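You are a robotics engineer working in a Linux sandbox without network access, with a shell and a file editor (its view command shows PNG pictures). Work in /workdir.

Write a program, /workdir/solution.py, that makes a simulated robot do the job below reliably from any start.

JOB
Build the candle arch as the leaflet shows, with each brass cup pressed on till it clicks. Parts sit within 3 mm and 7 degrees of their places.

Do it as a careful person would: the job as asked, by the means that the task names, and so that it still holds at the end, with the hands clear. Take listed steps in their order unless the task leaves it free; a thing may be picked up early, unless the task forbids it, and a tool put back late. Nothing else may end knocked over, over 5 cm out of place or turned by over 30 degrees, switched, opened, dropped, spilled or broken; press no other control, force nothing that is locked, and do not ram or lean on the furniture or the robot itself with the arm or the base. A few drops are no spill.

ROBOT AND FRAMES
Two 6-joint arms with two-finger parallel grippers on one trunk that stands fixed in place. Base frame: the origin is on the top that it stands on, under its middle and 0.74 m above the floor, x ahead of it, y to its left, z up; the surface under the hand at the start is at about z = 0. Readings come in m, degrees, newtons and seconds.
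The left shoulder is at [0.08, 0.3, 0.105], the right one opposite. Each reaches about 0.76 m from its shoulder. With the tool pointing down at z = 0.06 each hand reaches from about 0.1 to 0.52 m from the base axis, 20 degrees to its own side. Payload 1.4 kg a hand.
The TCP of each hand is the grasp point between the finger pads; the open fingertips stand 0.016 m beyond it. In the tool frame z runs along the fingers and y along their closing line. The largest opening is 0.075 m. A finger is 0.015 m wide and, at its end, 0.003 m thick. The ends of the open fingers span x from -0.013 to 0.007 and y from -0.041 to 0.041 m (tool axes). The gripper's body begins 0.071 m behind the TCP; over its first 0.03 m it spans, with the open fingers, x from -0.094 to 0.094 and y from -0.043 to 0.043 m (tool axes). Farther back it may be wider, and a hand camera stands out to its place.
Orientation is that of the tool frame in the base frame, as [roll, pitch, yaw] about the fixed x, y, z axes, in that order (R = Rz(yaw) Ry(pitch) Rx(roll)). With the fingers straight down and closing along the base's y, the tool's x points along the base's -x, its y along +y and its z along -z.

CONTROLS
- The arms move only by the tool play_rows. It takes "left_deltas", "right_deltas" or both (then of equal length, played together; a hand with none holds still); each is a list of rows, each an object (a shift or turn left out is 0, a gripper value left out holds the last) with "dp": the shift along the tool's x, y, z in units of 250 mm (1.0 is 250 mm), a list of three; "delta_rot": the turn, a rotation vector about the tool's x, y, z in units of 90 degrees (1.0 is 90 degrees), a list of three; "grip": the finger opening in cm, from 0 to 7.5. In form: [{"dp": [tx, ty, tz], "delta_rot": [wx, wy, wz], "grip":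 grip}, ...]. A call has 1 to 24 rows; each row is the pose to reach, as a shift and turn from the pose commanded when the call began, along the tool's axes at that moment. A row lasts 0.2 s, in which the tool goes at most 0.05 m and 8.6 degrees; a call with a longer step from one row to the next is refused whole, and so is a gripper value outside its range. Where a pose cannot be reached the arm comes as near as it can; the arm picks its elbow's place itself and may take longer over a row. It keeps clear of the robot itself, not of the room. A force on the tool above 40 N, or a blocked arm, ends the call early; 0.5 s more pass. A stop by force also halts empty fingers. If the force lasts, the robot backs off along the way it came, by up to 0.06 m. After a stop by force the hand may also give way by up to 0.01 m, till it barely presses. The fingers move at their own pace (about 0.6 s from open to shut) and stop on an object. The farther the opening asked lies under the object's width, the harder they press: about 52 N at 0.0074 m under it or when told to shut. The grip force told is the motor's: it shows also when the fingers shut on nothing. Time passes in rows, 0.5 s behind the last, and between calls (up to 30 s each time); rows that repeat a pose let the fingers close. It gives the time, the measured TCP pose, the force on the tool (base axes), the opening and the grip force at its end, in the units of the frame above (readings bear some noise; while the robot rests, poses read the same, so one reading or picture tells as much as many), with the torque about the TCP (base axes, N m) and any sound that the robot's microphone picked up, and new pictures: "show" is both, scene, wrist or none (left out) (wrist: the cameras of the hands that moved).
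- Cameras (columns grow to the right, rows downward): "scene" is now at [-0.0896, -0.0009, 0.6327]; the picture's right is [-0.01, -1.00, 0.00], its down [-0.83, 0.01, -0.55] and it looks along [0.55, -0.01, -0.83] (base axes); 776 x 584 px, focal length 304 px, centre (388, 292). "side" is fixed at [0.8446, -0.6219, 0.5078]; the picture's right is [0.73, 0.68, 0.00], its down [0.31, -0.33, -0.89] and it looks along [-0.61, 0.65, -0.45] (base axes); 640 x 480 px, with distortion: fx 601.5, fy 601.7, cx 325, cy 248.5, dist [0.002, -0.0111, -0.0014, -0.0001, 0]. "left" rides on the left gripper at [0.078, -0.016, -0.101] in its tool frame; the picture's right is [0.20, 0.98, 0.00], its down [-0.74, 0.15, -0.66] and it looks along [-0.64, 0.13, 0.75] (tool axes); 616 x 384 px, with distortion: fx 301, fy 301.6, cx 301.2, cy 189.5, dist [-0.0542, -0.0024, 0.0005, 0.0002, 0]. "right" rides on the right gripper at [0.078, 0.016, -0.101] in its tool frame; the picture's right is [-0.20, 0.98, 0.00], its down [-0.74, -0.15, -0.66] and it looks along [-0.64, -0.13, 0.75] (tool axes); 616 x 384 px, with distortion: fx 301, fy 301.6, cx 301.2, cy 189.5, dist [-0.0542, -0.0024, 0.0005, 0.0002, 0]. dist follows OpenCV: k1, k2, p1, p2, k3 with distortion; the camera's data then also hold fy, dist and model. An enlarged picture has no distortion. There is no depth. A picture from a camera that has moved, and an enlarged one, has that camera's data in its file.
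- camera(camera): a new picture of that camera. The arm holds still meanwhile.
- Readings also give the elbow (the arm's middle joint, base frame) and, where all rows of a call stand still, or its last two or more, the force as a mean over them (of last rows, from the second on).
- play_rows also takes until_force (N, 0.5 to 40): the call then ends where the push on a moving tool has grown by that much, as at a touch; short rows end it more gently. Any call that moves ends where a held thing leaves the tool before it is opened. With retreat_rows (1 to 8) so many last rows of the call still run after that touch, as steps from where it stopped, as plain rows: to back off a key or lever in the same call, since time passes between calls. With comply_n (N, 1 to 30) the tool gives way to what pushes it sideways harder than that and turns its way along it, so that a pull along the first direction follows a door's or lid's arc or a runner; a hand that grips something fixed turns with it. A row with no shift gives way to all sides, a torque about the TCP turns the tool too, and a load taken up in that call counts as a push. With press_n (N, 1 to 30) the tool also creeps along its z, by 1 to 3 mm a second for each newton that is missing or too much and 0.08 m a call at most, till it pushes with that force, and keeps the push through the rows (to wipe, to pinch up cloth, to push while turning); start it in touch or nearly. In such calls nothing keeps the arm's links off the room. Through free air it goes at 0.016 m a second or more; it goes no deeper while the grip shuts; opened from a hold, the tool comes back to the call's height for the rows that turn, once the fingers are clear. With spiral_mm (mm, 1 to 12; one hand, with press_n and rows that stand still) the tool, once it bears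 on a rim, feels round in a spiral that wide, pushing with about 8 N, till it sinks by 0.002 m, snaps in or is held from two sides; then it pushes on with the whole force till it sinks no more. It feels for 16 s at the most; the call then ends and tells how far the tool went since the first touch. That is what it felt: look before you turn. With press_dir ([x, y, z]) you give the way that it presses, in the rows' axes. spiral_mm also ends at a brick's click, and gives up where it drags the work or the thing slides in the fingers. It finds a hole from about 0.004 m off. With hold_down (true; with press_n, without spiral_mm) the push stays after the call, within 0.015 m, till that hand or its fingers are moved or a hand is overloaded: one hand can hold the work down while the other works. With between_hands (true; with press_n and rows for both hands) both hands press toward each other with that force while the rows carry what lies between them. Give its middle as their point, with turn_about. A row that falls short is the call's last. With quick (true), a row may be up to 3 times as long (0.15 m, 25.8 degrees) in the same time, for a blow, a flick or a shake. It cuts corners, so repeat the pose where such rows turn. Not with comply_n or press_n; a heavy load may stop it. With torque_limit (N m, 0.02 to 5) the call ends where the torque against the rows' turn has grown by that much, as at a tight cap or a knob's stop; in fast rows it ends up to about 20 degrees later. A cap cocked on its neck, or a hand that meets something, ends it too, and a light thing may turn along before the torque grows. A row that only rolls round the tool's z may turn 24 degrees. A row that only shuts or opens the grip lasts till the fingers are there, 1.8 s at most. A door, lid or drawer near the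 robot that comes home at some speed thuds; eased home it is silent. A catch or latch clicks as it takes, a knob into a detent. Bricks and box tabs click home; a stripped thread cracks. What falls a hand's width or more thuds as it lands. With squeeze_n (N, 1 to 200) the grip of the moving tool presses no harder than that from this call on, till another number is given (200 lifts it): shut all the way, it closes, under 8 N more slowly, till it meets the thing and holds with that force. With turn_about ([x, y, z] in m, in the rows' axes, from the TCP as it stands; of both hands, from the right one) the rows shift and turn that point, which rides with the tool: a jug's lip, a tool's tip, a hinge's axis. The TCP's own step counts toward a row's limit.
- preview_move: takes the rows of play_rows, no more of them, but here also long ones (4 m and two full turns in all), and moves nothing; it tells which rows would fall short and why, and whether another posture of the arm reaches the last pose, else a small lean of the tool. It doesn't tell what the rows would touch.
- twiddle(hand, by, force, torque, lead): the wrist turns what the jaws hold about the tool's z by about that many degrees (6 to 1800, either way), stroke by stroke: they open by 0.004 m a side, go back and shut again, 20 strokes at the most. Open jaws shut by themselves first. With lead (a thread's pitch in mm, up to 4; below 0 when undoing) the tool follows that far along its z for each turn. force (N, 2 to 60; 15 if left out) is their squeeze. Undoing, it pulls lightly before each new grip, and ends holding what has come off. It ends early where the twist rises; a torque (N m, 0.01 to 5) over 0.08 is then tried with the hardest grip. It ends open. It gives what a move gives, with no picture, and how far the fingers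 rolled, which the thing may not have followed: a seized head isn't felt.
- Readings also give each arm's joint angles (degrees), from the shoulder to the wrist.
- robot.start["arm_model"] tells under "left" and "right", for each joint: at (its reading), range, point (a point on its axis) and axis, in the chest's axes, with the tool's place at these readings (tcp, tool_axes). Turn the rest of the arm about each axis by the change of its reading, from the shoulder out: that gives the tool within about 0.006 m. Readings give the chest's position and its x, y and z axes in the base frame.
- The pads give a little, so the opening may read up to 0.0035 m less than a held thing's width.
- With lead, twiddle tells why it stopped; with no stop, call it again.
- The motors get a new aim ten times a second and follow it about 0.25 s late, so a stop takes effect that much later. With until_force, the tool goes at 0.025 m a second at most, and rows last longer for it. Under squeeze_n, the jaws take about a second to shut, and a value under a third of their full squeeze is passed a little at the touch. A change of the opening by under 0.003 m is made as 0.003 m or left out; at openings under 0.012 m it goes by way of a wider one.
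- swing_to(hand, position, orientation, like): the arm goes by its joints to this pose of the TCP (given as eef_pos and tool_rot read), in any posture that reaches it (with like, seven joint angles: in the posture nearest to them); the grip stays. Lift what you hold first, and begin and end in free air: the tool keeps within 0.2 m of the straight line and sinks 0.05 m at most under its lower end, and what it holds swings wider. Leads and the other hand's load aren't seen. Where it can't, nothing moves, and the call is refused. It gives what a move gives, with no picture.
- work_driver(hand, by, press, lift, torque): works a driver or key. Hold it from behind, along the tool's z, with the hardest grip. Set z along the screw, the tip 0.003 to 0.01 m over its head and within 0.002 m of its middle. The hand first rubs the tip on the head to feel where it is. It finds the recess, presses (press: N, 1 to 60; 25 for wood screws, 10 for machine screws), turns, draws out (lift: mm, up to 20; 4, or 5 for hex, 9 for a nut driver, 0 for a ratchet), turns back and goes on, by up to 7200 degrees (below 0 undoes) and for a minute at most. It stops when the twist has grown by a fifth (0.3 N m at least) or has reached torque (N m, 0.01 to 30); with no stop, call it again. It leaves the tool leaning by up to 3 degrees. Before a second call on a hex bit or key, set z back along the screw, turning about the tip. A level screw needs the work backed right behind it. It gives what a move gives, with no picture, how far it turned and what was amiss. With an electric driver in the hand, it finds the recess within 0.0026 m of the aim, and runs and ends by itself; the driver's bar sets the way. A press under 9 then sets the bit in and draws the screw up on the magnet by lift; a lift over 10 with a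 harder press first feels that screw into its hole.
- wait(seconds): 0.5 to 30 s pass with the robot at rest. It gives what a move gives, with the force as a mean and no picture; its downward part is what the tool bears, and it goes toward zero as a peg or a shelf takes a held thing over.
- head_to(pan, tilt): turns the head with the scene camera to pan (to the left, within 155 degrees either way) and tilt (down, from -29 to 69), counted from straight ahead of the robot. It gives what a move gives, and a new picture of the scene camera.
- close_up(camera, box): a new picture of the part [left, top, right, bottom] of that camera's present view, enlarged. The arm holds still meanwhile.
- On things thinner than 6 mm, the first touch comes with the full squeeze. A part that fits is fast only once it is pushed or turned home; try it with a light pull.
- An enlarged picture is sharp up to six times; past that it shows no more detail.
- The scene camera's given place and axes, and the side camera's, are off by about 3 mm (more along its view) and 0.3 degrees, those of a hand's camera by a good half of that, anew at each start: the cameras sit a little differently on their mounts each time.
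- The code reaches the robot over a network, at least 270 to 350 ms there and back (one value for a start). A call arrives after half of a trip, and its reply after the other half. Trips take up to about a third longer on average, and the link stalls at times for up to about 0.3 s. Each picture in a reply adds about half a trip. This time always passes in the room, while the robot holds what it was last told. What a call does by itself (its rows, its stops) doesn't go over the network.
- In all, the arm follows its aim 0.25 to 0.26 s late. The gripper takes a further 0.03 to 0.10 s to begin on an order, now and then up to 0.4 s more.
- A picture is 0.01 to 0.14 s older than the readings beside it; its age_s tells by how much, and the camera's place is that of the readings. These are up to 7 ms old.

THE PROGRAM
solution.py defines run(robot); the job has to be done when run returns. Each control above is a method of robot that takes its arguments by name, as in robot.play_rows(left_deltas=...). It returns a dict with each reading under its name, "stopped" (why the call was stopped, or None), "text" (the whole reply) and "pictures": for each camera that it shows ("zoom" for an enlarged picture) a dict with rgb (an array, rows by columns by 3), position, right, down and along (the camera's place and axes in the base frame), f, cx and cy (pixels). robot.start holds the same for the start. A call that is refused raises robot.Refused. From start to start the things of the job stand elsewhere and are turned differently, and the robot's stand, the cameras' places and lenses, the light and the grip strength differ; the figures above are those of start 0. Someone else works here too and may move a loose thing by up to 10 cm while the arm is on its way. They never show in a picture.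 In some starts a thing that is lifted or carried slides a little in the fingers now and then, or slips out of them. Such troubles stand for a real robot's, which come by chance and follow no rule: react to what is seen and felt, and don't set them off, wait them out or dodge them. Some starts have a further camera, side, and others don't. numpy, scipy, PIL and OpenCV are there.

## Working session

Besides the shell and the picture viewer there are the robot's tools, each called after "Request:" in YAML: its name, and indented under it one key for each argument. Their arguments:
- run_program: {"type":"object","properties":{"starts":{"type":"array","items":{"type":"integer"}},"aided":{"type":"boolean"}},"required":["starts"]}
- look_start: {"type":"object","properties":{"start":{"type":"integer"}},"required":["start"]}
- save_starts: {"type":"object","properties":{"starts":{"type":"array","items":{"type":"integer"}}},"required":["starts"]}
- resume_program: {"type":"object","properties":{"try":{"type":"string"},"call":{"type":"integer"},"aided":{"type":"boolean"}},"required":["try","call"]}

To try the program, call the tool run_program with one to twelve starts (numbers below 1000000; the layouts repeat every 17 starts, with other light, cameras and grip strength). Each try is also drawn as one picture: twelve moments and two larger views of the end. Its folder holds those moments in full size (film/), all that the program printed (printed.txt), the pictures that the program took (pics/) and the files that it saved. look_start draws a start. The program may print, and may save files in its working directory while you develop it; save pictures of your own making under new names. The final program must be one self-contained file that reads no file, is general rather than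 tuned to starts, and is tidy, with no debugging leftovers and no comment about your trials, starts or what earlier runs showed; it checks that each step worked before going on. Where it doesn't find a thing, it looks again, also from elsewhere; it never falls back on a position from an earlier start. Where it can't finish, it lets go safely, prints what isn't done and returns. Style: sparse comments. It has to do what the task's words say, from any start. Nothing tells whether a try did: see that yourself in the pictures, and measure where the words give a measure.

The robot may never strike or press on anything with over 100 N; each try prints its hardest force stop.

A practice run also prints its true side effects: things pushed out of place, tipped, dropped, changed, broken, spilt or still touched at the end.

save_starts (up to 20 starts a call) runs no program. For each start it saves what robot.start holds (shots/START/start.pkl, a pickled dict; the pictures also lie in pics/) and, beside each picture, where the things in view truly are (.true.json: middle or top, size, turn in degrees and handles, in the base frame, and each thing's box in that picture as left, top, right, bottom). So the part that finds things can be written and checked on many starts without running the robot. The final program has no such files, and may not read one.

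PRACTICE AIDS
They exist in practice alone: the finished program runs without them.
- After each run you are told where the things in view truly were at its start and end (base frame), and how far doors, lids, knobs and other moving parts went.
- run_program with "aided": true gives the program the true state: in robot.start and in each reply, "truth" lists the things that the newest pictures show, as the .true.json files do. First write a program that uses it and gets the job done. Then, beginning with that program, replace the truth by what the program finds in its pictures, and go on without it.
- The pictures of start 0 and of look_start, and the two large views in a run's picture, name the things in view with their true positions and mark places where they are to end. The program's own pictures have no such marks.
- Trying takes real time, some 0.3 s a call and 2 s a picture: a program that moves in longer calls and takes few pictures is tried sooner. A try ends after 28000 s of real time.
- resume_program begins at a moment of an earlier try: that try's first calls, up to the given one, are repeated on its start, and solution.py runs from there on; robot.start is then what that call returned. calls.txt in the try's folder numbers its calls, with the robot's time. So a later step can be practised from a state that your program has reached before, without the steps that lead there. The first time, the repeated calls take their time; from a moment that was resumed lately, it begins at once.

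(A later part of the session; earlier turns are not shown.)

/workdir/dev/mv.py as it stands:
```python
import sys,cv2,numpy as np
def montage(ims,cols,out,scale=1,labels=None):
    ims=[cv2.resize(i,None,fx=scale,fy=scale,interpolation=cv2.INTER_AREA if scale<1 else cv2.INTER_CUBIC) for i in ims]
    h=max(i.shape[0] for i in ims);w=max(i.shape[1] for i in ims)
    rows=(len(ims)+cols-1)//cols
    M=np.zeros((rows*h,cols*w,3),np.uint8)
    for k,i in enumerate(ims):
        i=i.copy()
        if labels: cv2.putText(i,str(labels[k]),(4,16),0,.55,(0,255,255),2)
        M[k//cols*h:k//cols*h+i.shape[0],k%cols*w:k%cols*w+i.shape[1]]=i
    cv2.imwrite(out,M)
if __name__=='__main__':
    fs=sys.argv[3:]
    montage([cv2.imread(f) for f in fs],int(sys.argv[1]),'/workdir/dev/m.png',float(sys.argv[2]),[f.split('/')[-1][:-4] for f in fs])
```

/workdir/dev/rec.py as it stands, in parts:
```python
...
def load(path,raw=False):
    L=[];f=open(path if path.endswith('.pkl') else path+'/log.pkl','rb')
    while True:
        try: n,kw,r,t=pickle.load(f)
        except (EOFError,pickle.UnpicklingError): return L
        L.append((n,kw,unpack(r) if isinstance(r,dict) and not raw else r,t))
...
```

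```bash
cd /workdir; cat runs/020_start132/dbg.txt | cut -c1-200 | sed -n '301,$p' | grep -v "     fit \|fixture\|BEST\|review" | sed -n '/^c562 plan/,$p' | head -120; ls runs/020_start132 | head -30; sed -n '540,680p' runs/020_start132/calls.txt | cut -c1-220 | head -60
```

```text
c562 plan cup right 19 cost 17.3 relay
c568   near 0.56 [-0.2 -0.6 -0.1 -0.3 -0.   0. ] far 0.59 [ 0.3 -0.9 -0.4 -0.3 -0.2  0. ]
c568     [fit c568] 
c568 seize cup [ 348.3 -102.6   73. ] moved [-0.1 -0.5 -0.1] share [0.58, 0.0] q [33. 15. -4. 73. -6. 56.] open 12.0
c572   gap 24.3 miss [0.4 0.5 0.2] force [-2.4  0.4 -1.1]
c573     travel right 35 [-0. 40.] -0.0 3.3
c576   near 0.64 [ 0.5 -0.   0.9 -0.3 -1.3  0. ] far 0.56 [0.7 0.  1.3 0.1 8.5 0. ]
c576     [fit c576] 
c577   !! None stopped in row 3 (right hand): the force on the tool passed its limit at 57 N (the readings are from after the stop); the commanded pose is now the measured one
c577 Trying again, since the right arm was stopped: stopped in row 3 (right hand): the force on the tool passed its limit at 57 N (the readings are from after the stop); the commanded pose is now the 
c585 plan cup right 0 cost 0.2 relay
c589   near 0.68 [-0.9  0.3  2.4 -0.4  0.9  0. ] far 0.68 [-1.   0.3  2.5 -0.3  0.9  0. ]
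c589     [fit c589] 
c590   !! None stopped in row 4 (right hand): the force on the tool passed its limit at 59 N (the readings are from after the stop); the commanded pose is now the measured one
c590 Trying again, since the right arm was stopped: stopped in row 4 (right hand): the force on the tool passed its limit at 59 N (the readings are from after the stop); the commanded pose is now the 
c598 plan cup right 0 cost 0.2 relay
c601   near 0.59 [ 1.   0.  -2.1 -0.1 -2.5  0. ] far 0.56 [ 2.2  0.2 -3.2  0.1  5.8  0. ]
c601     [fit c601] 
c602   !! None stopped in row 3 (right hand): the force on the tool passed its limit at 64 N (the readings are from after the stop); the commanded pose is now the measured one
c602 Trying again, since the right arm was stopped: stopped in row 3 (right hand): the force on the tool passed its limit at 64 N (the readings are from after the stop); the commanded pose is now the 
c609 plan cup right 0 cost 0.3 relay
c613   near 0.67 [-2.   0.1  3.4 -0.4  0.4  0. ] far 0.58 [-1.1  0.4  2.4  0.  16.1  0. ]
c613     [fit c613] 
c614   !! None stopped in row 4 (right hand): the force on the tool passed its limit at 48 N (the readings are from after the stop); the commanded pose is now the measured one
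c614 Trying again, since the right arm was stopped: stopped in row 4 (right hand): the force on the tool passed its limit at 48 N (the readings are from after the stop); the commanded pose is now the 
c622 plan cup right 0 cost 0.3 relay
c626   near 0.6 [-1.1  0.3  1.6 -0.1 -2.   0. ] far 0.6 [ 0.7 -0.1 -1.1  0.1  5.3  0. ]
c626     [fit c626] 
c627   !! None stopped in row 4 (right hand): the force on the tool passed its limit at 58 N (the readings are from after the stop); the commanded pose is now the measured one
c627 Trying again, since the right arm was stopped: stopped in row 4 (right hand): the force on the tool passed its limit at 58 N (the readings are from after the stop); the commanded pose is now the 
c635 plan cup right 0 cost 0.3 relay
c639   near 0.56 [-0.6 -0.2  1.  -0.1 -1.6  0. ] far 0.57 [ 1.1  0.1 -0.7  0.1 15.9  0. ]
c639     [fit c639] 
c640   !! None stopped in row 3 (right hand): the force on the tool passed its limit at 48 N (the readings are from after the stop); the commanded pose is now the measured one
c640 Trying again, since the right arm was stopped: stopped in row 3 (right hand): the force on the tool passed its limit at 48 N (the readings are from after the stop); the commanded pose is now the 
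c647 plan cup right 0 cost 0.3 relay
c650   near 0.58 [-0.3  0.   0.2 -0.  -4.7  0. ] far 0.63 [ 2.9  0.  -3.9 -0.2  5.5  0. ]
c650     [fit c650] 
c651   !! None stopped in row 2 (right hand): the force on the tool passed its limit at 56 N (the readings are from after the stop); the commanded pose is now the measured one
c651 Trying again, since the right arm was stopped: stopped in row 2 (right hand): the force on the tool passed its limit at 56 N (the readings are from after the stop); the commanded pose is now the 
c658 plan cup right 0 cost 0.3 relay
c662   near 0.68 [-1.   0.1  1.  -0.3 -4.7  0. ] far 0.12 [ -0.2   0.5 -13.7   0.1   0.5   0. ]
c662     [fit c662] 
c663   !! None stopped in row 3 (right hand): the force on the tool passed its limit at 62 N (the readings are from after the stop); the commanded pose is now the measured one
c663 Trying again, since the right arm was stopped: stopped in row 3 (right hand): the force on the tool passed its limit at 62 N (the readings are from after the stop); the commanded pose is now the 
c671 plan cup right 0 cost 0.2 relay
c674   near 0.59 [-1.  -0.1  1.2 -0.1 -4.5  0. ] far 0.54 [ 1.  -0.3 -0.6  0.3  6.9  0. ]
c674     [fit c674] 
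c675   !! None stopped in row 3 (right hand): the force on the tool passed its limit at 60 N (the readings are from after the stop); the commanded pose is now the measured one
c681 Not done: placing a tall column, placing a cup, placing a cup, placing a candle, placing a candle, placing a candle, placing a candle, placing a candle
calls.txt
dbg.txt
film
film.png
fit_c113.jpg
fit_c120.jpg
fit_c130.jpg
fit_c138.jpg
fit_c141.jpg
fit_c153.jpg
fit_c158.jpg
fit_c166.jpg
fit_c169.jpg
fit_c178.jpg
fit_c181.jpg
fit_c189.jpg
fit_c193.jpg
fit_c203.jpg
fit_c206.jpg
fit_c214.jpg
fit_c217.jpg
fit_c225.jpg
fit_c228.jpg
fit_c236.jpg
fit_c240.jpg
fit_c248.jpg
fit_c257.jpg
fit_c261.jpg
fit_c270.jpg
fit_c274.jpg
540 921.1 s close_up
541 922.8 s play_rows
542 923.8 s play_rows
543 925.2 s play_rows
544 926.4 s play_rows
545 927.8 s play_rows
546 928.0 s camera
547 928.5 s close_up
548 931.5 s wait
549 932.9 s play_rows
550 938.5 s play_rows
551 939.9 s play_rows
552 941.2 s head_to
553 941.7 s close_up
554 942.2 s close_up
555 942.7 s close_up
556 952.0 s play_rows
557 954.0 s play_rows
558 954.3 s camera
559 961.1 s play_rows
560 961.4 s camera
561 964.8 s play_rows
562 965.0 s camera
563 979.7 s play_rows
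564 982.0 s play_rows
565 987.6 s play_rows
566 989.0 s play_rows
567 989.3 s camera
568 989.8 s close_up
569 991.4 s play_rows
570 993.4 s play_rows
571 994.4 s play_rows
572 995.8 s play_rows
573 997.4 s play_rows
574 1001.8 s play_rows
575 1002.1 s camera
576 1002.5 s close_up
577 1004.8 s play_rows
578 1007.1 s wait
579 1008.7 s play_rows
580 1014.3 s play_rows
581 1015.3 s play_rows
582 1016.6 s head_to
583 1017.1 s close_up
584 1017.6 s close_up
585 1018.1 s close_up
586 1027.2 s play_rows
587 1028.4 s play_rows
588 1028.7 s camera
589 1029.2 s close_up
590 1031.5 s play_rows
591 1033.8 s wait
592 1035.4 s play_rows
593 1041.0 s play_rows
594 1042.0 s play_rows
595 1043.3 s head_to
596 1043.8 s close_up
597 1044.3 s close_up
598 1044.8 s close_up
599 1054.2 s play_rows
```

```bash
cd /workdir; cat dev/src/50_arm.py dev/src/70_plan.py
```

```text
# ---------------------------------------------------------------- arms

OPEN = 75
GAIN = np.array([1, 1, 1, 1, .985, 1])
STIFFNESS = np.array([330, 300, 350, 28, 15, 15]) * 1000
SLACK = np.array([.03, .08, .06, .15, .16, .16]) * DEG
FINGER_BALLS = np.array([(x, thick / 2, z, thick / 2) for z, thick, back, count in (
    (14.5, 3, -7, 3), (7, 3.6, -12, 3), (-1, 4.6, -19, 3), (-10, 6.5, -27, 3), (-21, 10, -37, 3), (-33, 15, -49, 3), (-50, 22, -65, 3))
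    for x in np.linspace(7 - thick / 2, back + thick / 2, count)])
FINGER_ENDS = (7, 0, 15.5), (-5, 0, 15.5)
PALM_BALLS = np.array([(x, y, -83, 18) for x in (-80, -56, -32, -8) for y in (-29, 0, 29)] + [(-44, 0, -125, 34)])
LIMB_BALLS = ((1, [(0, 0, 264, 50)]), (2, [(60, 0, 60, 42), (150, 0, 60, 38), (245, 0, 60, 44)]), (4, [(0, 0, 0, 40), (0, 0, 52, 38)]))


def camera_pose(picture):
    return frame(np.c_[picture['right'], picture['down'], picture['along']], np.array(picture['position']) * 1000)


class Posture(Body):
    """The tool of an arm at one reading."""

    def __init__(self, arm):
        super().__init__(None, Unknown(*np.array([.1, .12, .12, .25, .2, .15]) * DEG), arm.stand)
        self.read, self.zero, self.known_for = arm.read, arm.zero, None

    @property
    def local(self):
        q = self.read * GAIN + self.zero.value + self.error.value
        if not np.array_equal(q, self.known_for):
            self.known_for, self.base = q, chain(q)[-1]
        return self.base

    @property
    def unknowns(self):
        return [self.zero] + super().unknowns


class Arm:
    """One arm. Its angles q are as read; its poses are corrected by what the pictures have told."""

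    def __init__(self, robot, hand, side):
        self.robot, self.hand, self.side, self.reading = robot, hand, side, robot.start
        self.home = shift(60, 300 * side)
        self.stand = Body(nudged(self.home, (0, 0, 0, 0, -DEG, 0)), Unknown(12, 2.5, 2, .25 * DEG, .5 * DEG, .05 * DEG))
        self.zero = Unknown(*np.array([.4, .7, .4, 2.8, 1.5, 3.2]) * DEG)
        self.mount = wobble(1.8, 1.8, .15, .15)
        self.eye = inverse(self.home @ chain(self.read)[-1]) @ camera_pose(robot.start['pictures'][hand])
        self.goal, self.slack, self.push = self.read, np.zeros(6), np.zeros(6)
        self.posture, self.opening = Posture(self), OPEN
        self.load = self.hold = self.width = self.back = None
        self.clicked, self.failures = False, []
        self.parked = np.array([135 * side, 15, -30, 80, 0, 0]) * DEG
        self.neighbour = Thing(UPPER_ARM, shift(60, -300 * side) @ chain(self.parked * (-1, 1, 1, 1, 1, 1))[1])

    @property
    def read(self):
        axes = Rotation.from_euler('xyz', self.reading[f'{self.hand}_tool_rot'], degrees=True).as_matrix()
        return solve(inverse(self.home) @ frame(axes, np.array(self.reading[f'{self.hand}_eef_pos']) * 1000))

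    @property
    def gap(self):
        return self.reading[f'{self.hand}_finger_gap'] * 1000

    @property
    def force(self):
        return np.array(self.reading[f'{self.hand}_wrist_force'])

    @property
    def tool(self):
        return self.frames(self.read)[-1]

    @property
    def in_hand(self):
        return inverse(self.posture.pose) @ self.load.pose

    @property
    def fingers(self):
        return [Thing(finger, shift(y=side * self.gap / 2), parent=self.posture) for side, finger in FINGERS.items()]

    @property
    def body(self):
        frames = self.frames(self.read)
        limbs = [Thing(shape, frames[j]) for shape, j in ((UPPER_ARM, 1), (FOREARM, 2), (WRIST, 4), (PALM, 6), (CAMERA, 6))]
        return limbs + [Thing(finger.shape, frames[6] @ finger.base) for finger in self.fingers]

    def frames(self, q):
        stand = self.stand.pose
        return [stand @ f for f in chain(q * GAIN + self.zero.value + self.posture.error.value)]

    def angles(self, tool):
        return (solve(inverse(self.stand.pose) @ tool) - self.zero.value - self.posture.error.value) / GAIN

    def margin(self, q):
        """Degrees to the nearest joint limit."""
        spare = np.minimum(q + np.minimum(self.zero.value, 0) - LIMITS[0], LIMITS[1] - q - np.maximum(self.zero.value, 0))
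        return np.nan_to_num(spare.min(-1) / DEG, nan=-90)

    def hand_balls(self, opening):
        """Balls that fill the hand, in the tool frame, for one or more openings."""
        fingers = FINGER_BALLS + np.multiply.outer(opening, [[0, .5, 0, 0]])
        camera = [(*point(self.eye), 19), (50, -11 * self.side, -106, 10), (25, -6 * self.side, -110, 10)]
        rest = np.broadcast_to(np.vstack([PALM_BALLS, camera]), fingers.shape[:-2] + (len(PALM_BALLS) + 3, 4))
        return np.concatenate([fingers, fingers * (1, -1, 1, 1), rest], -2)

    def room(self, q, balls, things):
        """How clear the arm and the balls on its tool are of the things, the table and its own upper arm."""
        frames = self.frames(q)
        hand = carry_balls(frames[-1], balls)
        whole = np.concatenate([hand] + [carry_balls(frames[j], np.array(limb, float)) for j, limb in LIMB_BALLS], -2)
        x, y, z = np.moveaxis(carry(inverse(frames[1]), hand[..., :3]), -1, 0)
        own = np.sqrt(x ** 2 + y ** 2 + (z - np.clip(z, 0, 264)) ** 2) - 45 - hand[..., 3]
        return np.minimum.reduce([clearance(whole, things + [self.neighbour]), own.min(-1), 2 * (whole[..., 2] - whole[..., 3]).min(-1)])

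    def rows(self, goals, last_push):
        """Rows to the goals, each a little beyond, to overcome the joints' friction."""
        back, rows = inverse(chain(self.goal + self.slack + self.push)[-1]), []
        for goal, push in zip(goals, np.linspace(self.push, last_push, len(goals) + 1)[1:]):
            self.slack = np.clip(self.slack + 10 * (goal - self.goal), -SLACK, SLACK)
            self.goal, self.push = goal, push
            step = offset(np.eye(4), back @ chain(goal + self.slack + push)[-1])
            rows.append({'dp': (step[:3] / 250).tolist(), 'delta_rot': (step[3:] / (90 * DEG)).tolist(), 'grip': self.opening / 10})
        return rows

    def play(self, goals, push=np.zeros(6), until_force=None):
        """Moves through the goals. Tells whether a touch that was asked for ended the move."""
        options = {'until_force': until_force} if until_force else {}
        for k in range(0, len(goals), 24):
            try:
                self.reading = self.robot.play_rows(**{f'{self.hand}_deltas': self.rows(goals[k:k + 24], push)}, **options)
            except self.robot.Refused as why:
                self.rebase()
                raise Trouble(f'a move was refused: {why}')
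            stopped = self.reading['stopped']
            self.clicked |= any(sound in self.reading.get('heard', '') for sound in ('snap', 'click'))
            if self.reading.get('heard') or stopped and 'as was asked' not in stopped: print('  !!', self.reading.get('heard'), stopped)  #dbg
            if stopped:
                self.rebase()
            if self.load and self.gap < self.width - 6:
                raise Trouble(f'the {self.load.shape.name} left the fingers')
            if stopped and not until_force:
                raise Trouble(f'the {self.hand} arm was stopped: {stopped}')
            if stopped:
                return True
        return False

    def rebase(self):
        """Takes the reading for the commanded pose, as holds in free air and after a stop."""
        self.goal, self.push = self.read, np.zeros(6)

    def paced(self, fine, pace=42):
        """Picks goals from a fine path, at most `pace` mm apart."""
        poses = chain(fine)[-1]
        step = offset(poses[:-1], poses[1:])
        spent = np.r_[0, np.cumsum(np.maximum(norm(step[:, :3]) / pace, norm(step[:, 3:]) / (7 * DEG)) + 1e-9)]
        marks = np.linspace(0, spent[-1], int(np.ceil(spent[-1])) + 1)[1:]
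        return np.column_stack([np.interp(marks, spent, angle) for angle in fine.T])

    def glide(self, tool, pace=12, until_force=None):
        """Moves the tool in a straight line."""
        start = self.frames(self.goal)[-1]
        fine = self.angles(np.array([nudged(start, share * offset(start, tool)) for share in np.linspace(0, 1, 12)]))
        if self.margin(fine[-1]) < -1 or np.isnan(fine).any():
            raise Trouble('a pose is out of reach')
        return self.play(self.paced(fine, pace), until_force=until_force)

    def settle(self, tool, within=.8):
        """Brings the tool to a pose in free air, correcting what the soft joints leave over."""
        for _ in range(4):
            self.rebase()
            self.glide(tool)
            miss = offset(self.tool, tool)
            if norm(miss[:2]) < within and abs(miss[2]) < 1.5 * within:
                return
        if norm(miss[:3]) > 4:
            raise Trouble(f'the {self.hand} hand does not get to its place')

    def rise(self, height):
        """Lifts the tool, as far as the joints allow."""
        self.rebase()
        tools = raised(self.tool, np.arange(5, height + 1, 5.))
        tools = tools[np.logical_and.accumulate(self.margin(self.angles(tools)) > -.5)]
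        if len(tools):
            self.glide(tools[-1])

    def grip(self, opening):
        self.opening = min(opening, OPEN)
        try:
            self.play([self.goal] * 2)
        except Trouble:
            # A jolt halts the fingers.
            self.play([self.goal] * 2)

    def press(self, force, at):
        """Presses down at a point, by leading each joint as far as it will give."""
        push = jacobian(self.frames(self.goal), at)[2] * -force / STIFFNESS
        self.play([self.goal] * (2 + int(abs(push - self.push).max() / DEG)), push)

    def look(self):
        picture = self.robot.camera(camera=self.hand)['pictures'][self.hand]
        if not np.array_equal(self.posture.read, self.read):
            self.posture = Posture(self)
        if self.load:
            self.hold.parent.parent = self.posture
        return View(picture, self.eye, self.mount, self.posture, self.fingers + [Thing(PALM, np.eye(4), parent=self.posture)])
# ---------------------------------------------------------------- planning

LIFT, SPARE, RELAY = 42, 12, 12


class Grasps:
    """The ways to hold a shape: poses of the tool in the part's frame, each for any of the shape's spins."""

    def __init__(self, world, arms, shape):
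        choice, tilt, depth = grid(range(len(shape.grips)), np.arange(-172.5, 181, 7.5) * DEG, (10, 13))
        height, width, spin = np.array(shape.grips, float)[choice].T
        pinch = shift(z=height) @ turn(Z, spin * DEG)
        tool = pinch @ turn(Y, -tilt) @ DOWN @ shift(1, 0, -depth)
        part = [Thing(shape, np.eye(4))]
        balls = carry_balls(tool, arms[0].hand_balls(width + SPARE))
        fits = (clearance(balls, part) > 1.5) & (clearance(balls[:, 2 * len(FINGER_BALLS):], part) > 8)
        self.world, self.arms, self.shape = world, arms, shape
        self.pinch, self.tool, self.width = pinch[fits], tool[fits], width[fits]
        self.cost = (.7 * choice + .5 * (depth > 10) + (np.sin(tilt) / .6) ** 2)[fits]
        self.back = np.maximum(35, shape.height - height + 24)[fits]

    def only(self, tool, width, back):
        self.tool, self.width, self.back, self.cost = tool[None], np.array([width]), np.array([back]), np.zeros(1)

    def table(self, pose, part=None):
        """For each arm and grasp of a part at this pose: the cost, and the tool's pose at the best spin."""
        tools = pose @ self.shape.spins @ self.tool[:, None]
        costs = np.array([self.costs(arm, tools, self.world.obstacles(part)) for arm in self.arms])
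        return costs.min(2) + self.cost / 2, tools[np.arange(len(tools)), costs.argmin(2)]

    def costs(self, arm, tools, things):
        costs = np.full(tools.shape[:2], np.inf)
        g, s = np.nonzero(tools[..., 2, 2] < -.3)
        keep = arm.margin(arm.angles(tools[g, s])) > 1.5
        g, s = g[keep], s[keep]
        tool, back = tools[g, s], self.back[g]
        q = arm.angles(np.array([tool, tool @ shift(z=-back / 2), tool @ shift(z=-back), raised(tool, LIFT / 2), raised(tool, LIFT)]))
        margin = arm.margin(q).min(0)
        keep = margin > 1
        if keep.any():
            g, s, q, margin, tool = g[keep], s[keep], q[:, keep], margin[keep], tool[keep]
            room = np.minimum(arm.room(q[:3], arm.hand_balls(self.width[g] + SPARE / 2), things).min(0),
                              arm.room(q[3:], arm.hand_balls(self.width[g]), things).min(0))
            cost = 6 / margin + .6 * (q[0, :, 4] ** 2 + q[0, :, 5] ** 2 / 2) + (tool[:, 2, 1] / .3) ** 2
            cost += (np.maximum(0, abs(q[..., 2]).max(0) / DEG - 42) / 9) ** 2 + (np.maximum(0, 11 - room) / 2) ** 2
            for failed in arm.failures:
                cost += 5 * np.exp(-(offset(tool, failed) ** 2 / np.repeat([20, 20 * DEG], 3) ** 2).sum(1))
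            costs[g, s] = np.where(room > -2, cost, np.inf)
        return costs


class Planner:
    """Finds how to bring a part to a pose, if need be by putting it down and gripping anew. With no pose, any free spot will do."""

    def __init__(self, grasps, goal):
        self.grasps, self.world = grasps, grasps.world
        self.seat, self.stops, self.rests = None if goal is None else grasps.table(goal), [], list(grasps.shape.rests)
        if goal is None:
            self.widen()

    def free_spots(self):
        spots = np.column_stack(grid(np.arange(150, 480, 20.), np.arange(-440, 441, 20.), [20], [0]))
        room = clearance(spots[:, None], self.world.obstacles(), 75) - abs(spots[:, 1]) / 25
        chosen = []
        for k in np.argsort(-room):
            if room[k] > 25 and len(chosen) < 10 and all(norm(spots[k] - spot) > 70 for spot in chosen):
                chosen.append(spots[k])
        return chosen

    def widen(self):
        """Adds the places where the part could be put down in one more way."""
        shape, tilt = self.grasps.shape, self.rests.pop(0)
        yaws = np.arange(8 if tilt else 4 if len(shape.spins) == 2 else 1) * 45 * DEG
        for x, y, _, _ in self.free_spots():
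            self.stops += map(self.grasps.table, self.world.resting(shape, np.array([(x, y, yaw, tilt, 0) for yaw in yaws])))

    def onward(self):
        """For each arm and grasp: what is left to pay, and the stop to go to next, or -1 for the goal."""
        stops = np.reshape([costs for costs, _ in self.stops], (-1, 2, len(self.grasps.cost)))
        if self.seat is None:
            return stops.min(0), stops.argmin(0)
        left = direct = self.seat[0]
        for _ in range(3):
            options = np.concatenate([[direct], stops + (stops + left).min((1, 2), keepdims=True) + RELAY])
            left = options.min(0)
        return left, options.argmin(0) - 1

    def best(self, first):
        """Given the cost of starting with each (part, arm, grasp): the best of them, and where it takes the part."""
        while True:
            left, stop = self.onward()
            total = first + left
            if not self.rests or total.min() < (4 if self.stops else 1.5) * RELAY:
                break
            self.widen()
        if not np.isfinite(total.min()):
            raise Trouble(f'there is no way to bring a {self.grasps.shape.name} to its place')
        part, a, g = np.unravel_index(total.argmin(), total.shape)
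        print('plan', self.grasps.shape.name, self.grasps.arms[a].hand, g, 'cost', total.min().round(1), 'relay' if stop[a, g] >= 0 else 'direct')  #dbg
        _, tools = self.stops[stop[a, g]] if stop[a, g] >= 0 else self.seat
        return part, a, g, stop[a, g] < 0, tools[a, g] @ inverse(self.grasps.tool[g])


def hoisted(q, angle):
    """The arm drawn up about its shoulder."""
    q = q - (0, angle, 0, 0, 0, 0)
    q[3] = max(q[3], min(q[3] + angle, 80 * DEG))
    return q


def overhead(q):
    return np.array([q[0], -10 * DEG, 0, 75 * DEG, 0, 0])


def legs(*corners):
    return np.vstack([np.linspace(a, b, count) for a, b, count in zip(corners, corners[1:], (10, 36, 10))])


def travel(arm, goal, things, anyway=False):
    """Takes the arm to the joint angles over all things, slowly where it is near them. Tells whether there was a free way."""
    arm.rebase()
    balls = arm.hand_balls(arm.gap)
    if arm.load:
        balls = np.vstack([balls, carry_balls(arm.in_hand, arm.load.shape.balls)])
    ups, downs = ([hoisted(q, angle * DEG) for angle in (0, 6, 13, 22, 35)] + [overhead(q)] for q in (arm.goal, goal))
    paths = np.array([legs(arm.goal, up, down, goal) for up in ups for down in downs])
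    room, tools = arm.room(paths, balls, things), arm.frames(paths)[-1]
    at, low = tools[..., :3, 3], carry(tools, balls[:, :3])[..., 2].min(-1)
    away = [at - at[:, :1], at - at[:, -1:]]
    wanted = np.minimum(30, np.minimum(room[:, :1] + norm(away[0]) / 5, room[:, -1:] + norm(away[1]) / 5))
    height = np.minimum(125, np.minimum(low[:, :1] + norm(away[0][..., :2]), low[:, -1:] + norm(away[1][..., :2])))
    cost = (wanted - room).max(1) + (height - low).max(1) / 8 + abs(np.diff(paths, axis=1)).sum((1, 2))
    cost += 100 * (arm.margin(paths).min(1) < min(0, arm.margin(arm.goal), arm.margin(goal)) - .1)
    k = cost.argmin()
    if room[k].min() < 8: print('    travel', arm.hand, k, room[k, [0, -1]].round(), room[k].min().round(), cost[k].round(1))  #dbg
    if room[k].min() < min(3, room[k, 0], room[k, -1]) - 3 and not anyway:
        return False
    arm.play(arm.paced(paths[k], np.clip(1.1 * room[k, 1:], 12, 40)))
    return True
```

View /workdir/runs/020_start132/fit_c547.jpg

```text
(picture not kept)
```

View /workdir/runs/020_start132/fit_c540.jpg

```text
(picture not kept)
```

```bash
cd /workdir; cat dev/steps.py; cat dev/rec2.py; cat dev/wrapper.py; cat dev/tools.py
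```

```text
from tools import *
run=sys.argv[1];a,b=int(sys.argv[2]),int(sys.argv[3])
L=load(run,raw=True)
class F:pass
R=F();R.start=L[0][2];arms={h:Arm(R,h,s) for h,s in(('left',1),('right',-1))}
prev=None
for i,(n,k,r,t) in enumerate(L):
    if not isinstance(r,dict): print(i,n,r);continue
    if 'left_eef_pos' not in r: continue
    if n=='play_rows' and a<=i<=b:
        h='left' if 'left_deltas' in k else 'right';arm=arms[h];q0=arm.read;T0=chain(q0)[-1];row=k[h+'_deltas'][-1]
        T1=T0@nudged(np.eye(4),np.r_[np.array(row['dp'])*250,np.array(row['delta_rot'])*90*DEG]);arm.reading=r;q1=arm.read
        print(i,h[0],len(k[h+'_deltas']),'cmd',(solve(T1)-q0)/DEG,'err',(q1-solve(T1))/DEG,'mm',point(T1)-point(T0),point(chain(q1)[-1])-point(T1),r.get('heard',''),r['stopped'] or '')
    for arm in arms.values(): arm.reading=r
# dev robot: records calls, dumps the job's state before each align, draws overlays, compares with the truth
import pickle,os,cv2,numpy as np,builtins
from rec import Rec
import tools as T,arch as A
from arch import *
A.View.__getstate__=lambda s:{k:v for k,v in s.__dict__.items() if k not in('rgb','light','maps')}
class Dev(Rec):
    k=0;truth=[]
    def __reduce__(s): return (int,())
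    def __getattr__(s,n):
        if n.startswith('__'): raise AttributeError
        f=Rec.__getattr__(s,n)
        def call(**kw):
            r=f(**kw)
            if r.get('truth'): s.truth=(r['truth']+s.truth)[:len(r['truth'])+(len(s.last) if n=='close_up' and s.was=='camera' else 0)];s.last=r['truth']
            s.was=n
            return r
        return call
    def dump(s,tag,*x):
        os.makedirs('st',exist_ok=True)
        for a in x[0].arms: a.reading={k:v for k,v in a.reading.items() if k!='pictures'}
        pickle.dump(x,open(f'st/{s.n:04d}_{tag}.pkl','wb'))
    def snap(s,job,arm,fit,part):
        a,b=T.overlay(fit.views[0],fit.scene,1.5),T.overlay(fit.views[1],fit.scene,1)
        cv2.imwrite(f'fit_c{s.n}.jpg',np.hstack([a,b[:576]]),[cv2.IMWRITE_JPEG_QUALITY,88])
        A.print(f'    [fit c{s.n}]',compare(job,arm,part,s.truth))
def compare(job,arm,part,truth):
    F=[t for t in truth if 'foot' in t['name']]
    if part is None or not F: return ''
    H=44 if part.shape is CANDLE else part.shape.height/2;c=point(part.pose,z=H)+np.array(F[0]['centre'])*1000-point(job.foot.pose,z=14)
    C=[t for t in truth if T.NAMES[t['name']] is part.shape and norm(np.array(t['centre'])*1000-c)<25]
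    if not C: return ''
    t=min(C,key=lambda t:norm(np.array(t['centre'])*1000-c))
    return f"true-est {((np.array(t['centre'])*1000-c)@turn(Z,heading(arm.tool,Y)-np.pi/2)[:3,:3]).round(1)} tilt {t['tilt']} est {round(lean(part.pose)/DEG)}"
def start(robot):
    np.set_printoptions(suppress=True,linewidth=200,legacy='1.25')
    dev=Dev(robot);f=open('dbg.txt','w',buffering=1)
    def log(*a):
        builtins.print(f'c{dev.n}',*a,file=f)
        if str(a[0]).startswith(('Trying','Not done','The candle')): builtins.print(f'c{dev.n}',*a)
    A.print=log
    for name in('align','review','survey'):
        def wrap(g,name=name):
            def h(s,*a):
                dev.dump(name,s,*a);return g(s,*a)
            return h
        setattr(A.Job,name,wrap(getattr(A.Job,name)))
    return dev
import sys,traceback
sys.path.insert(0,'/workdir/dev')
import arch,rec2
def run(robot):
    dev=rec2.start(robot)
    try: arch.run(dev)
    except Exception:
        t=traceback.format_exc();open('crash.txt','w').write(t);print('CRASH',dev.n,*[l for l in t.splitlines() if '^^' not in l][-3:],sep='\n')
import sys,glob,time;sys.path.insert(0,'/workdir/dev')
import numpy as np,cv2,json
import arch as A
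from arch import *
from rec import load
from mv import montage
np.set_printoptions(precision=2,suppress=True,linewidth=190)
K6=np.array([1,1,1,DEG,DEG,DEG])
NAMES={'candle arch foot':FOOT,'short column':SHORT,'medium column':MEDIUM,'tall column':TALL,'wooden heart':HEART,'wooden star':STAR,'arch candle':CANDLE,'brass candle cup':CUP}
def truths(L):
    T={}
    for n,k,r,t in L:
        if isinstance(r,dict):
            for x in r.get('truth',[]): T[x['name'],tuple(x['centre'])]=x
    return list(T.values())
def overlay(view,things,scale=1):
    d=Drawing(view,things);im=view.rgb[...,::-1].copy()
    if scale!=1: im=cv2.resize(im,None,fx=scale,fy=scale,interpolation=cv2.INTER_CUBIC)
    key={};lab=np.array([key.setdefault((id(p[1]),p[2]),len(key)) for p in d.pieces]+[-1])
    idx=np.full(im.shape[:2],-1,np.int16)
    for k,p in enumerate(d.pieces): cv2.fillConvexPoly(idx,(((p[4]+.5)*scale-.5)*16).astype(np.int32),k,shift=4)
    lab=lab[idx];e=(lab!=np.roll(lab,-1,0))|(lab!=np.roll(lab,-1,1));im[e]=(255,255,0);return im
import copyreg
SHAPES={s.name:s for s in [FOOT,WOOD_TRAY,CANDLE_TRAY,LEAFLET,BASKET,POLE,PLINTH,UPPER_ARM,PALM,FOREARM,WRIST,CAMERA,*KIT]}
SHAPES.update({f'finger{k}':v for k,v in FINGERS.items()})
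def get_shape(n): return SHAPES[n]
copyreg.pickle(Shape,lambda s:(get_shape,([k for k,v in SHAPES.items() if v is s][0],)))
def crops(views,things,at,size=45,px=200,plain=False):
    out=[]
    for v in views:
        u=v.project([at])[0];r=size*v.f/norm(point(v.pose)-at);k=px/(2*r)
        M=np.array([[k,0,px/2-k*u[0]],[0,k,px/2-k*u[1]]])
        im=cv2.warpAffine(v.rgb[...,::-1],M,(px,px),flags=cv2.INTER_CUBIC)
        if not plain:
            d=Drawing(v,things);key={};lab=np.array([key.setdefault((id(p[1]),p[2]),len(key)) for p in d.pieces]+[-1]);idx=np.full((px,px),-1,np.int16)
            for j,p in enumerate(d.pieces): cv2.fillConvexPoly(idx,((p[4]*k+M[:,2])*16).clip(-1e6,1e6).astype(np.int32),j,shift=4)
            lab=lab[idx];im[(lab!=np.roll(lab,-1,0))|(lab!=np.roll(lab,-1,1))]=(255,255,0)
        out.append(im)
    return out
```

```bash
cd /workdir; export OMP_NUM_THREADS=1 OPENBLAS_NUM_THREADS=1; cd dev; cat rec.py; python3 - <<'E'
from tools import *
L=load('020_start132',raw=True)
for i in list(range(466,476))+list(range(540,548)):
    n,k,r,t=L[i]
    h='left' if i<500 else 'right'
    if n=='play_rows':
        print(i,[ (np.round(np.array(x['dp'])*250,1).tolist(),round(x['grip'],2)) for x in k[h+'_deltas']][-2:], r['time'], np.array(r[h+'_eef_pos'])*1000, r[h+'_wrist_force'],r[h+'_finger_gap'],r[h+'_grip_force'],r.get('heard'))
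    else: print(i,n,[(x['name'],np.round(np.array(x['centre'])*1000,1).tolist(),x.get('tilt')) for x in r.get('truth',[]) if 'candle' not in x['name'] or 'foot' in x['name'] or 'cup' in x['name']])
print(L[543][2]['text'])
E
```

```text
import pickle,cv2,numpy as np,time
def pack(r):
    r=dict(r);P={}
    for k,p in r.get('pictures',{}).items():
        p=dict(p);p['rgb']=cv2.imencode('.png',p['rgb'],[cv2.IMWRITE_PNG_COMPRESSION,1])[1];P[k]=p
    r['pictures']=P;return r
def unpack(r):
    r=dict(r);r['pictures']={k:dict(p,rgb=cv2.imdecode(p['rgb'],1)) for k,p in r['pictures'].items()};return r
class Rec:
    def __init__(s,robot):
        s._r=robot;s.start=robot.start;s.Refused=robot.Refused;s.f=open('log.pkl','wb');s.tag='';s.n=0
        s.put('start',{},robot.start)
    def put(s,n,kw,r): pickle.dump((n,kw,pack(r) if isinstance(r,dict) else r,s.tag),s.f);s.f.flush()
    def __getattr__(s,n):
        def call(**kw):
            s.n+=1
            try: r=getattr(s._r,n)(**kw)
            except s.Refused as e:
                s.put(n,kw,str(e));raise
            s.put(n,kw,r);return r
        return call
def load(path,raw=False):
    L=[];f=open(path if path.endswith('.pkl') else path+'/log.pkl','rb')
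    while True:
        try: n,kw,r,t=pickle.load(f)
        except (EOFError,pickle.UnpicklingError): return L
        L.append((n,kw,unpack(r) if isinstance(r,dict) and not raw else r,t))
class Dev(Rec):
    k=0
    def snap(s,view,fit):
        from tools import overlay
        s.k+=1
        im=overlay(view,fit.scene,2);cv2.imwrite(f'fit{s.k:03d}_c{s.n}.jpg',im,[cv2.IMWRITE_JPEG_QUALITY,90]);print(f'    [fit{s.k:03d} call {s.n}]')Traceback (most recent call last):
  File "<stdin>", line 2, in <module>
  File "/workdir/dev/rec.py", line 23, in load
    L=[];f=open(path if path.endswith('.pkl') else path+'/log.pkl','rb')
           ~~~~^^^^^^^^^^^^^^^^^^^^^^^^^^^^^^^^^^^^^^^^^^^^^^^^^^^^^^^^^
FileNotFoundError: [Errno 2] No such file or directory: '020_start132/log.pkl'
```

```bash
cd /workdir; cat runs/020_start132/printed.txt | cut -c1-400 | tail -30; ls runs/020_start132/film; ls runs/020_start132/ | grep -v fit_
```

```text
c102 Trying again, since the star does not go in.
c393 Trying again, since the cup is not where it was.
c473 Trying again, since the fingers missed the cup.
c547 Trying again, since the cup does not sit right.
c577 Trying again, since the right arm was stopped: stopped in row 3 (right hand): the force on the tool passed its limit at 57 N (the readings are from after the stop); the commanded pose is now the measured one.
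c590 Trying again, since the right arm was stopped: stopped in row 4 (right hand): the force on the tool passed its limit at 59 N (the readings are from after the stop); the commanded pose is now the measured one.
c602 Trying again, since the right arm was stopped: stopped in row 3 (right hand): the force on the tool passed its limit at 64 N (the readings are from after the stop); the commanded pose is now the measured one.
c614 Trying again, since the right arm was stopped: stopped in row 4 (right hand): the force on the tool passed its limit at 48 N (the readings are from after the stop); the commanded pose is now the measured one.
c627 Trying again, since the right arm was stopped: stopped in row 4 (right hand): the force on the tool passed its limit at 58 N (the readings are from after the stop); the commanded pose is now the measured one.
c640 Trying again, since the right arm was stopped: stopped in row 3 (right hand): the force on the tool passed its limit at 48 N (the readings are from after the stop); the commanded pose is now the measured one.
c651 Trying again, since the right arm was stopped: stopped in row 2 (right hand): the force on the tool passed its limit at 56 N (the readings are from after the stop); the commanded pose is now the measured one.
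c663 Trying again, since the right arm was stopped: stopped in row 3 (right hand): the force on the tool passed its limit at 62 N (the readings are from after the stop); the commanded pose is now the measured one.
c681 Not done: placing a tall column, placing a cup, placing a cup, placing a candle, placing a candle, placing a candle, placing a candle, placing a candle
00_0s.png
01_51s.png
02_122s.png
03_199s.png
04_258s.png
05_405s.png
06_560s.png
07_811s.png
08_904s.png
09_1043s.png
10_1123s.png
11_1219s.png
calls.txt
dbg.txt
film
film.png
log.pkl
pics
printed.txt
solution.py
st
```

```bash
cd /workdir; export OMP_NUM_THREADS=1 OPENBLAS_NUM_THREADS=1; cd dev; python3 - <<'E'
from tools import *
L=load('../runs/020_start132',raw=True)
for i in list(range(466,476))+list(range(540,548)):
    n,k,r,t=L[i]
    h='left' if i<500 else 'right'
    if n=='play_rows':
        print(i,[ (np.round(np.array(x['dp'])*250,1).tolist(),round(x['grip'],2)) for x in k[h+'_deltas']][-2:], r['time'], np.array(r[h+'_eef_pos'])*1000, r[h+'_wrist_force'],r[h+'_finger_gap'],r[h+'_grip_force'],r.get('heard'))
    else: print(i,n,[(x['name'],np.round(np.array(x['centre'])*1000,1).tolist(),x.get('tilt')) for x in r.get('truth',[]) if 'candle' not in x['name'] or 'foot' in x['name'] or 'cup' in x['name']])
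print(L[543][2]['text'])
E
```

```text
466 close_up [('candle arch foot', [348.0, -26.0, 14.0], 0), ('short column', [338.0, -146.0, 39.0], 0), ('medium column', [352.0, -88.0, 51.0], 0), ('tall column', [365.0, -29.0, 64.0], 0), ('medium column', [378.0, 29.0, 51.0], 0), ('short column', [391.0, 87.0, 39.0], 0), ('wooden heart', [342.0, 68.0, 40.0], 0), ('wooden star', [322.0, -20.0, 45.0], 0), ('wooden heart', [302.0, -107.0, 40.0], 0), ('brass candle cup', [378.0, 29.0, 98.0], 0), ('brass candle cup', [156.0, -318.0, 14.0], 0)]
467 [([-1.5, 0.0, 4.8], np.float64(3.8)), ([-2.2, -0.3, 8.4], np.float64(3.8))] 793.7 [367.9  45.  143.4] [-1.9, 0.6, -2.0] 0.0375 0.0 None
468 camera [('candle arch foot', [348.0, -26.0, 14.0], 0), ('short column', [338.0, -146.0, 39.0], 0), ('medium column', [352.0, -88.0, 51.0], 0), ('tall column', [365.0, -29.0, 64.0], 0), ('medium column', [378.0, 29.0, 51.0], 0), ('short column', [391.0, 87.0, 39.0], 0), ('wooden heart', [342.0, 68.0, 40.0], 0), ('wooden star', [322.0, -20.0, 45.0], 0), ('wooden heart', [302.0, -107.0, 40.0], 0), ('brass candle cup', [378.0, 29.0, 98.0], 0), ('brass candle cup', [156.0, -318.0, 14.0], 0)]
469 close_up [('candle arch foot', [348.0, -26.0, 14.0], 0), ('short column', [338.0, -146.0, 39.0], 0), ('medium column', [352.0, -88.0, 51.0], 0), ('tall column', [365.0, -29.0, 64.0], 0), ('medium column', [378.0, 29.0, 51.0], 0), ('short column', [391.0, 87.0, 39.0], 0), ('wooden heart', [342.0, 68.0, 40.0], 0), ('wooden star', [322.0, -20.0, 45.0], 0), ('wooden heart', [302.0, -107.0, 40.0], 0), ('brass candle cup', [378.0, 29.0, 98.0], 0), ('brass candle cup', [156.0, -318.0, 14.0], 0)]
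470 [([0.1, -0.2, 0.8], np.float64(3.8))] 795.9 [368.2  44.7 143. ] [-2.3, 0.6, -0.8] 0.0375 0.1 None
471 [([-1.3, -0.9, 24.8], np.float64(3.8)), ([-1.4, -1.2, 29.6], np.float64(3.8))] 797.9 [375.6  37.4 116.2] [-0.9, 0.4, 0.5] 0.0375 0.0 None
472 [([-0.5, -0.9, 6.5], np.float64(3.8))] 798.9 [377.4  35.9 109.8] [0.6, 0.0, 1.7] 0.0375 0.2 None
473 [([0.0, -0.0, -0.0], 0.0), ([0.0, -0.0, -0.0], 0.0)] 800.5 [373.8  38.8 112.2] [-2.2, 1.4, 8.4] 0.0 39.3 None
474 wait [('candle arch foot', [348.0, -26.0, 14.0], 0), ('short column', [338.0, -146.0, 39.0], 0), ('medium column', [352.0, -88.0, 51.0], 0), ('tall column', [365.0, -29.0, 64.0], 0), ('medium column', [382.0, 24.0, 53.0], 11), ('short column', [391.0, 87.0, 39.0], 0), ('wooden heart', [342.0, 68.0, 40.0], 0), ('wooden star', [322.0, -20.0, 45.0], 0), ('wooden heart', [302.0, -107.0, 40.0], 0), ('brass candle cup', [388.0, 17.0, 98.0], 10), ('brass candle cup', [156.0, -318.0, 14.0], 0)]
475 [([-0.0, 0.0, -0.0], 1.2), ([-0.0, 0.0, -0.0], 1.2)] 804.2 [373.5  39.1 111.9] [-3.1, 2.8, 6.8] 0.012 0.0 None
540 close_up [('candle arch foot', [348.0, -25.0, 14.0], 0), ('short column', [338.0, -146.0, 39.0], 0), ('medium column', [352.0, -88.0, 51.0], 0), ('tall column', [364.0, -29.0, 64.0], 0), ('medium column', [378.0, 29.0, 51.0], 0), ('short column', [391.0, 88.0, 39.0], 0), ('wooden heart', [342.0, 68.0, 40.0], 0), ('wooden star', [322.0, -19.0, 45.0], 0), ('wooden heart', [302.0, -107.0, 40.0], 0), ('brass candle cup', [378.0, 29.0, 97.0], 0), ('brass candle cup', [156.0, -318.0, 14.0], 0)]
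541 [([0.6, -0.7, 6.4], 0.0)] 922.8 [349.7 -93.4 121.5] [1.9, 1.5, 0.8] 0.0245 51.2 None
542 [([0.5, 1.0, 0.2], 0.0)] 923.8 [348.3 -93.2 120.8] [2.5, 1.2, 0.1] 0.0245 50.9 None
543 [([-0.0, 0.0, 0.0], np.float64(3.0)), ([-0.0, 0.0, 0.0], np.float64(3.0))] 925.2 [347.8 -92.7 121.5] [2.0, 0.8, 0.3] 0.0305 0.1 None
544 [([-0.0, 0.0, 0.0], np.float64(3.8)), ([-0.0, 0.0, 0.0], np.float64(3.8))] 926.4 [348.6 -92.8 121.7] [-1.1, -0.4, -0.7] 0.0385 0.1 None
545 [([1.0, 0.4, -24.0], np.float64(3.8)), ([1.1, 0.9, -34.7], np.float64(3.8))] 927.8 [345.2 -96.3 155.1] [-1.2, -1.1, -1.2] 0.0385 0.0 None
546 camera [('candle arch foot', [351.0, 21.0, 14.0], 0), ('short column', [345.0, -100.0, 39.0], 0), ('medium column', [357.0, -41.0, 51.0], 0), ('tall column', [447.0, 20.0, 11.0], 90), ('medium column', [379.0, 77.0, 51.0], 0), ('short column', [390.0, 135.0, 39.0], 0), ('wooden heart', [341.0, 114.0, 40.0], 0), ('wooden star', [324.0, 26.0, 45.0], 0), ('wooden heart', [308.0, -63.0, 40.0], 0), ('brass candle cup', [379.0, 77.0, 97.0], 0), ('brass candle cup', [156.0, -318.0, 14.0], 0)]
547 close_up [('candle arch foot', [351.0, 21.0, 14.0], 0), ('short column', [345.0, -100.0, 39.0], 0), ('medium column', [357.0, -41.0, 51.0], 0), ('tall column', [447.0, 20.0, 11.0], 90), ('medium column', [379.0, 77.0, 51.0], 0), ('short column', [390.0, 135.0, 39.0], 0), ('wooden heart', [341.0, 114.0, 40.0], 0), ('wooden star', [324.0, 26.0, 45.0], 0), ('wooden heart', [308.0, -63.0, 40.0], 0), ('brass candle cup', [379.0, 77.0, 97.0], 0), ('brass candle cup', [156.0, -318.0, 14.0], 0)]
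time: 925.2
left_eef_pos: [-0.2034, 0.5625, 0.2426]
left_tool_rot: [-179.9, 25.1, -45.0]
left_wrist_force: [0.1, 0.3, 0.6]
left_mean force: [0.23, -0.02, 0.21]
left_wrist_torque: [-0.01, 0.03, 0.01]
left_finger_gap: 0.075
left_grip_force: 0.2
left_joint angles: [-135.2, 14.8, 0.0, 60.9, 79.3, 89.8, -0.1]
left_elbow: [-0.002, 0.3618, 0.3602]
right_eef_pos: [0.3478, -0.0927, 0.1215]
right_tool_rot: [177.2, 8.1, -143.6]
right_wrist_force: [2.0, 0.8, 0.3]
right_mean force: [0.89, 0.26, 0.01]
right_wrist_torque: [0.02, 0.01, 0.03]
right_finger_gap: 0.0305
right_grip_force: 0.1
right_joint angles: [34.5, 20.6, 0.0, 80.1, 71.2, 86.9, -1.8]
right_elbow: [0.1529, -0.236, 0.352]
right joints allow a turn about the tool's z of: [120.0, -120.0]
chest position: [0.0, -0.0, 0.105]
chest axes: [[1.0, 0.0, 0.0], [0.0, 1.0, 0.0], [0.0, 0.0, 1.0]]
head pan, tilt: [0.1, 56.9]
```

View /workdir/runs/020_start132/fit_c469.jpg

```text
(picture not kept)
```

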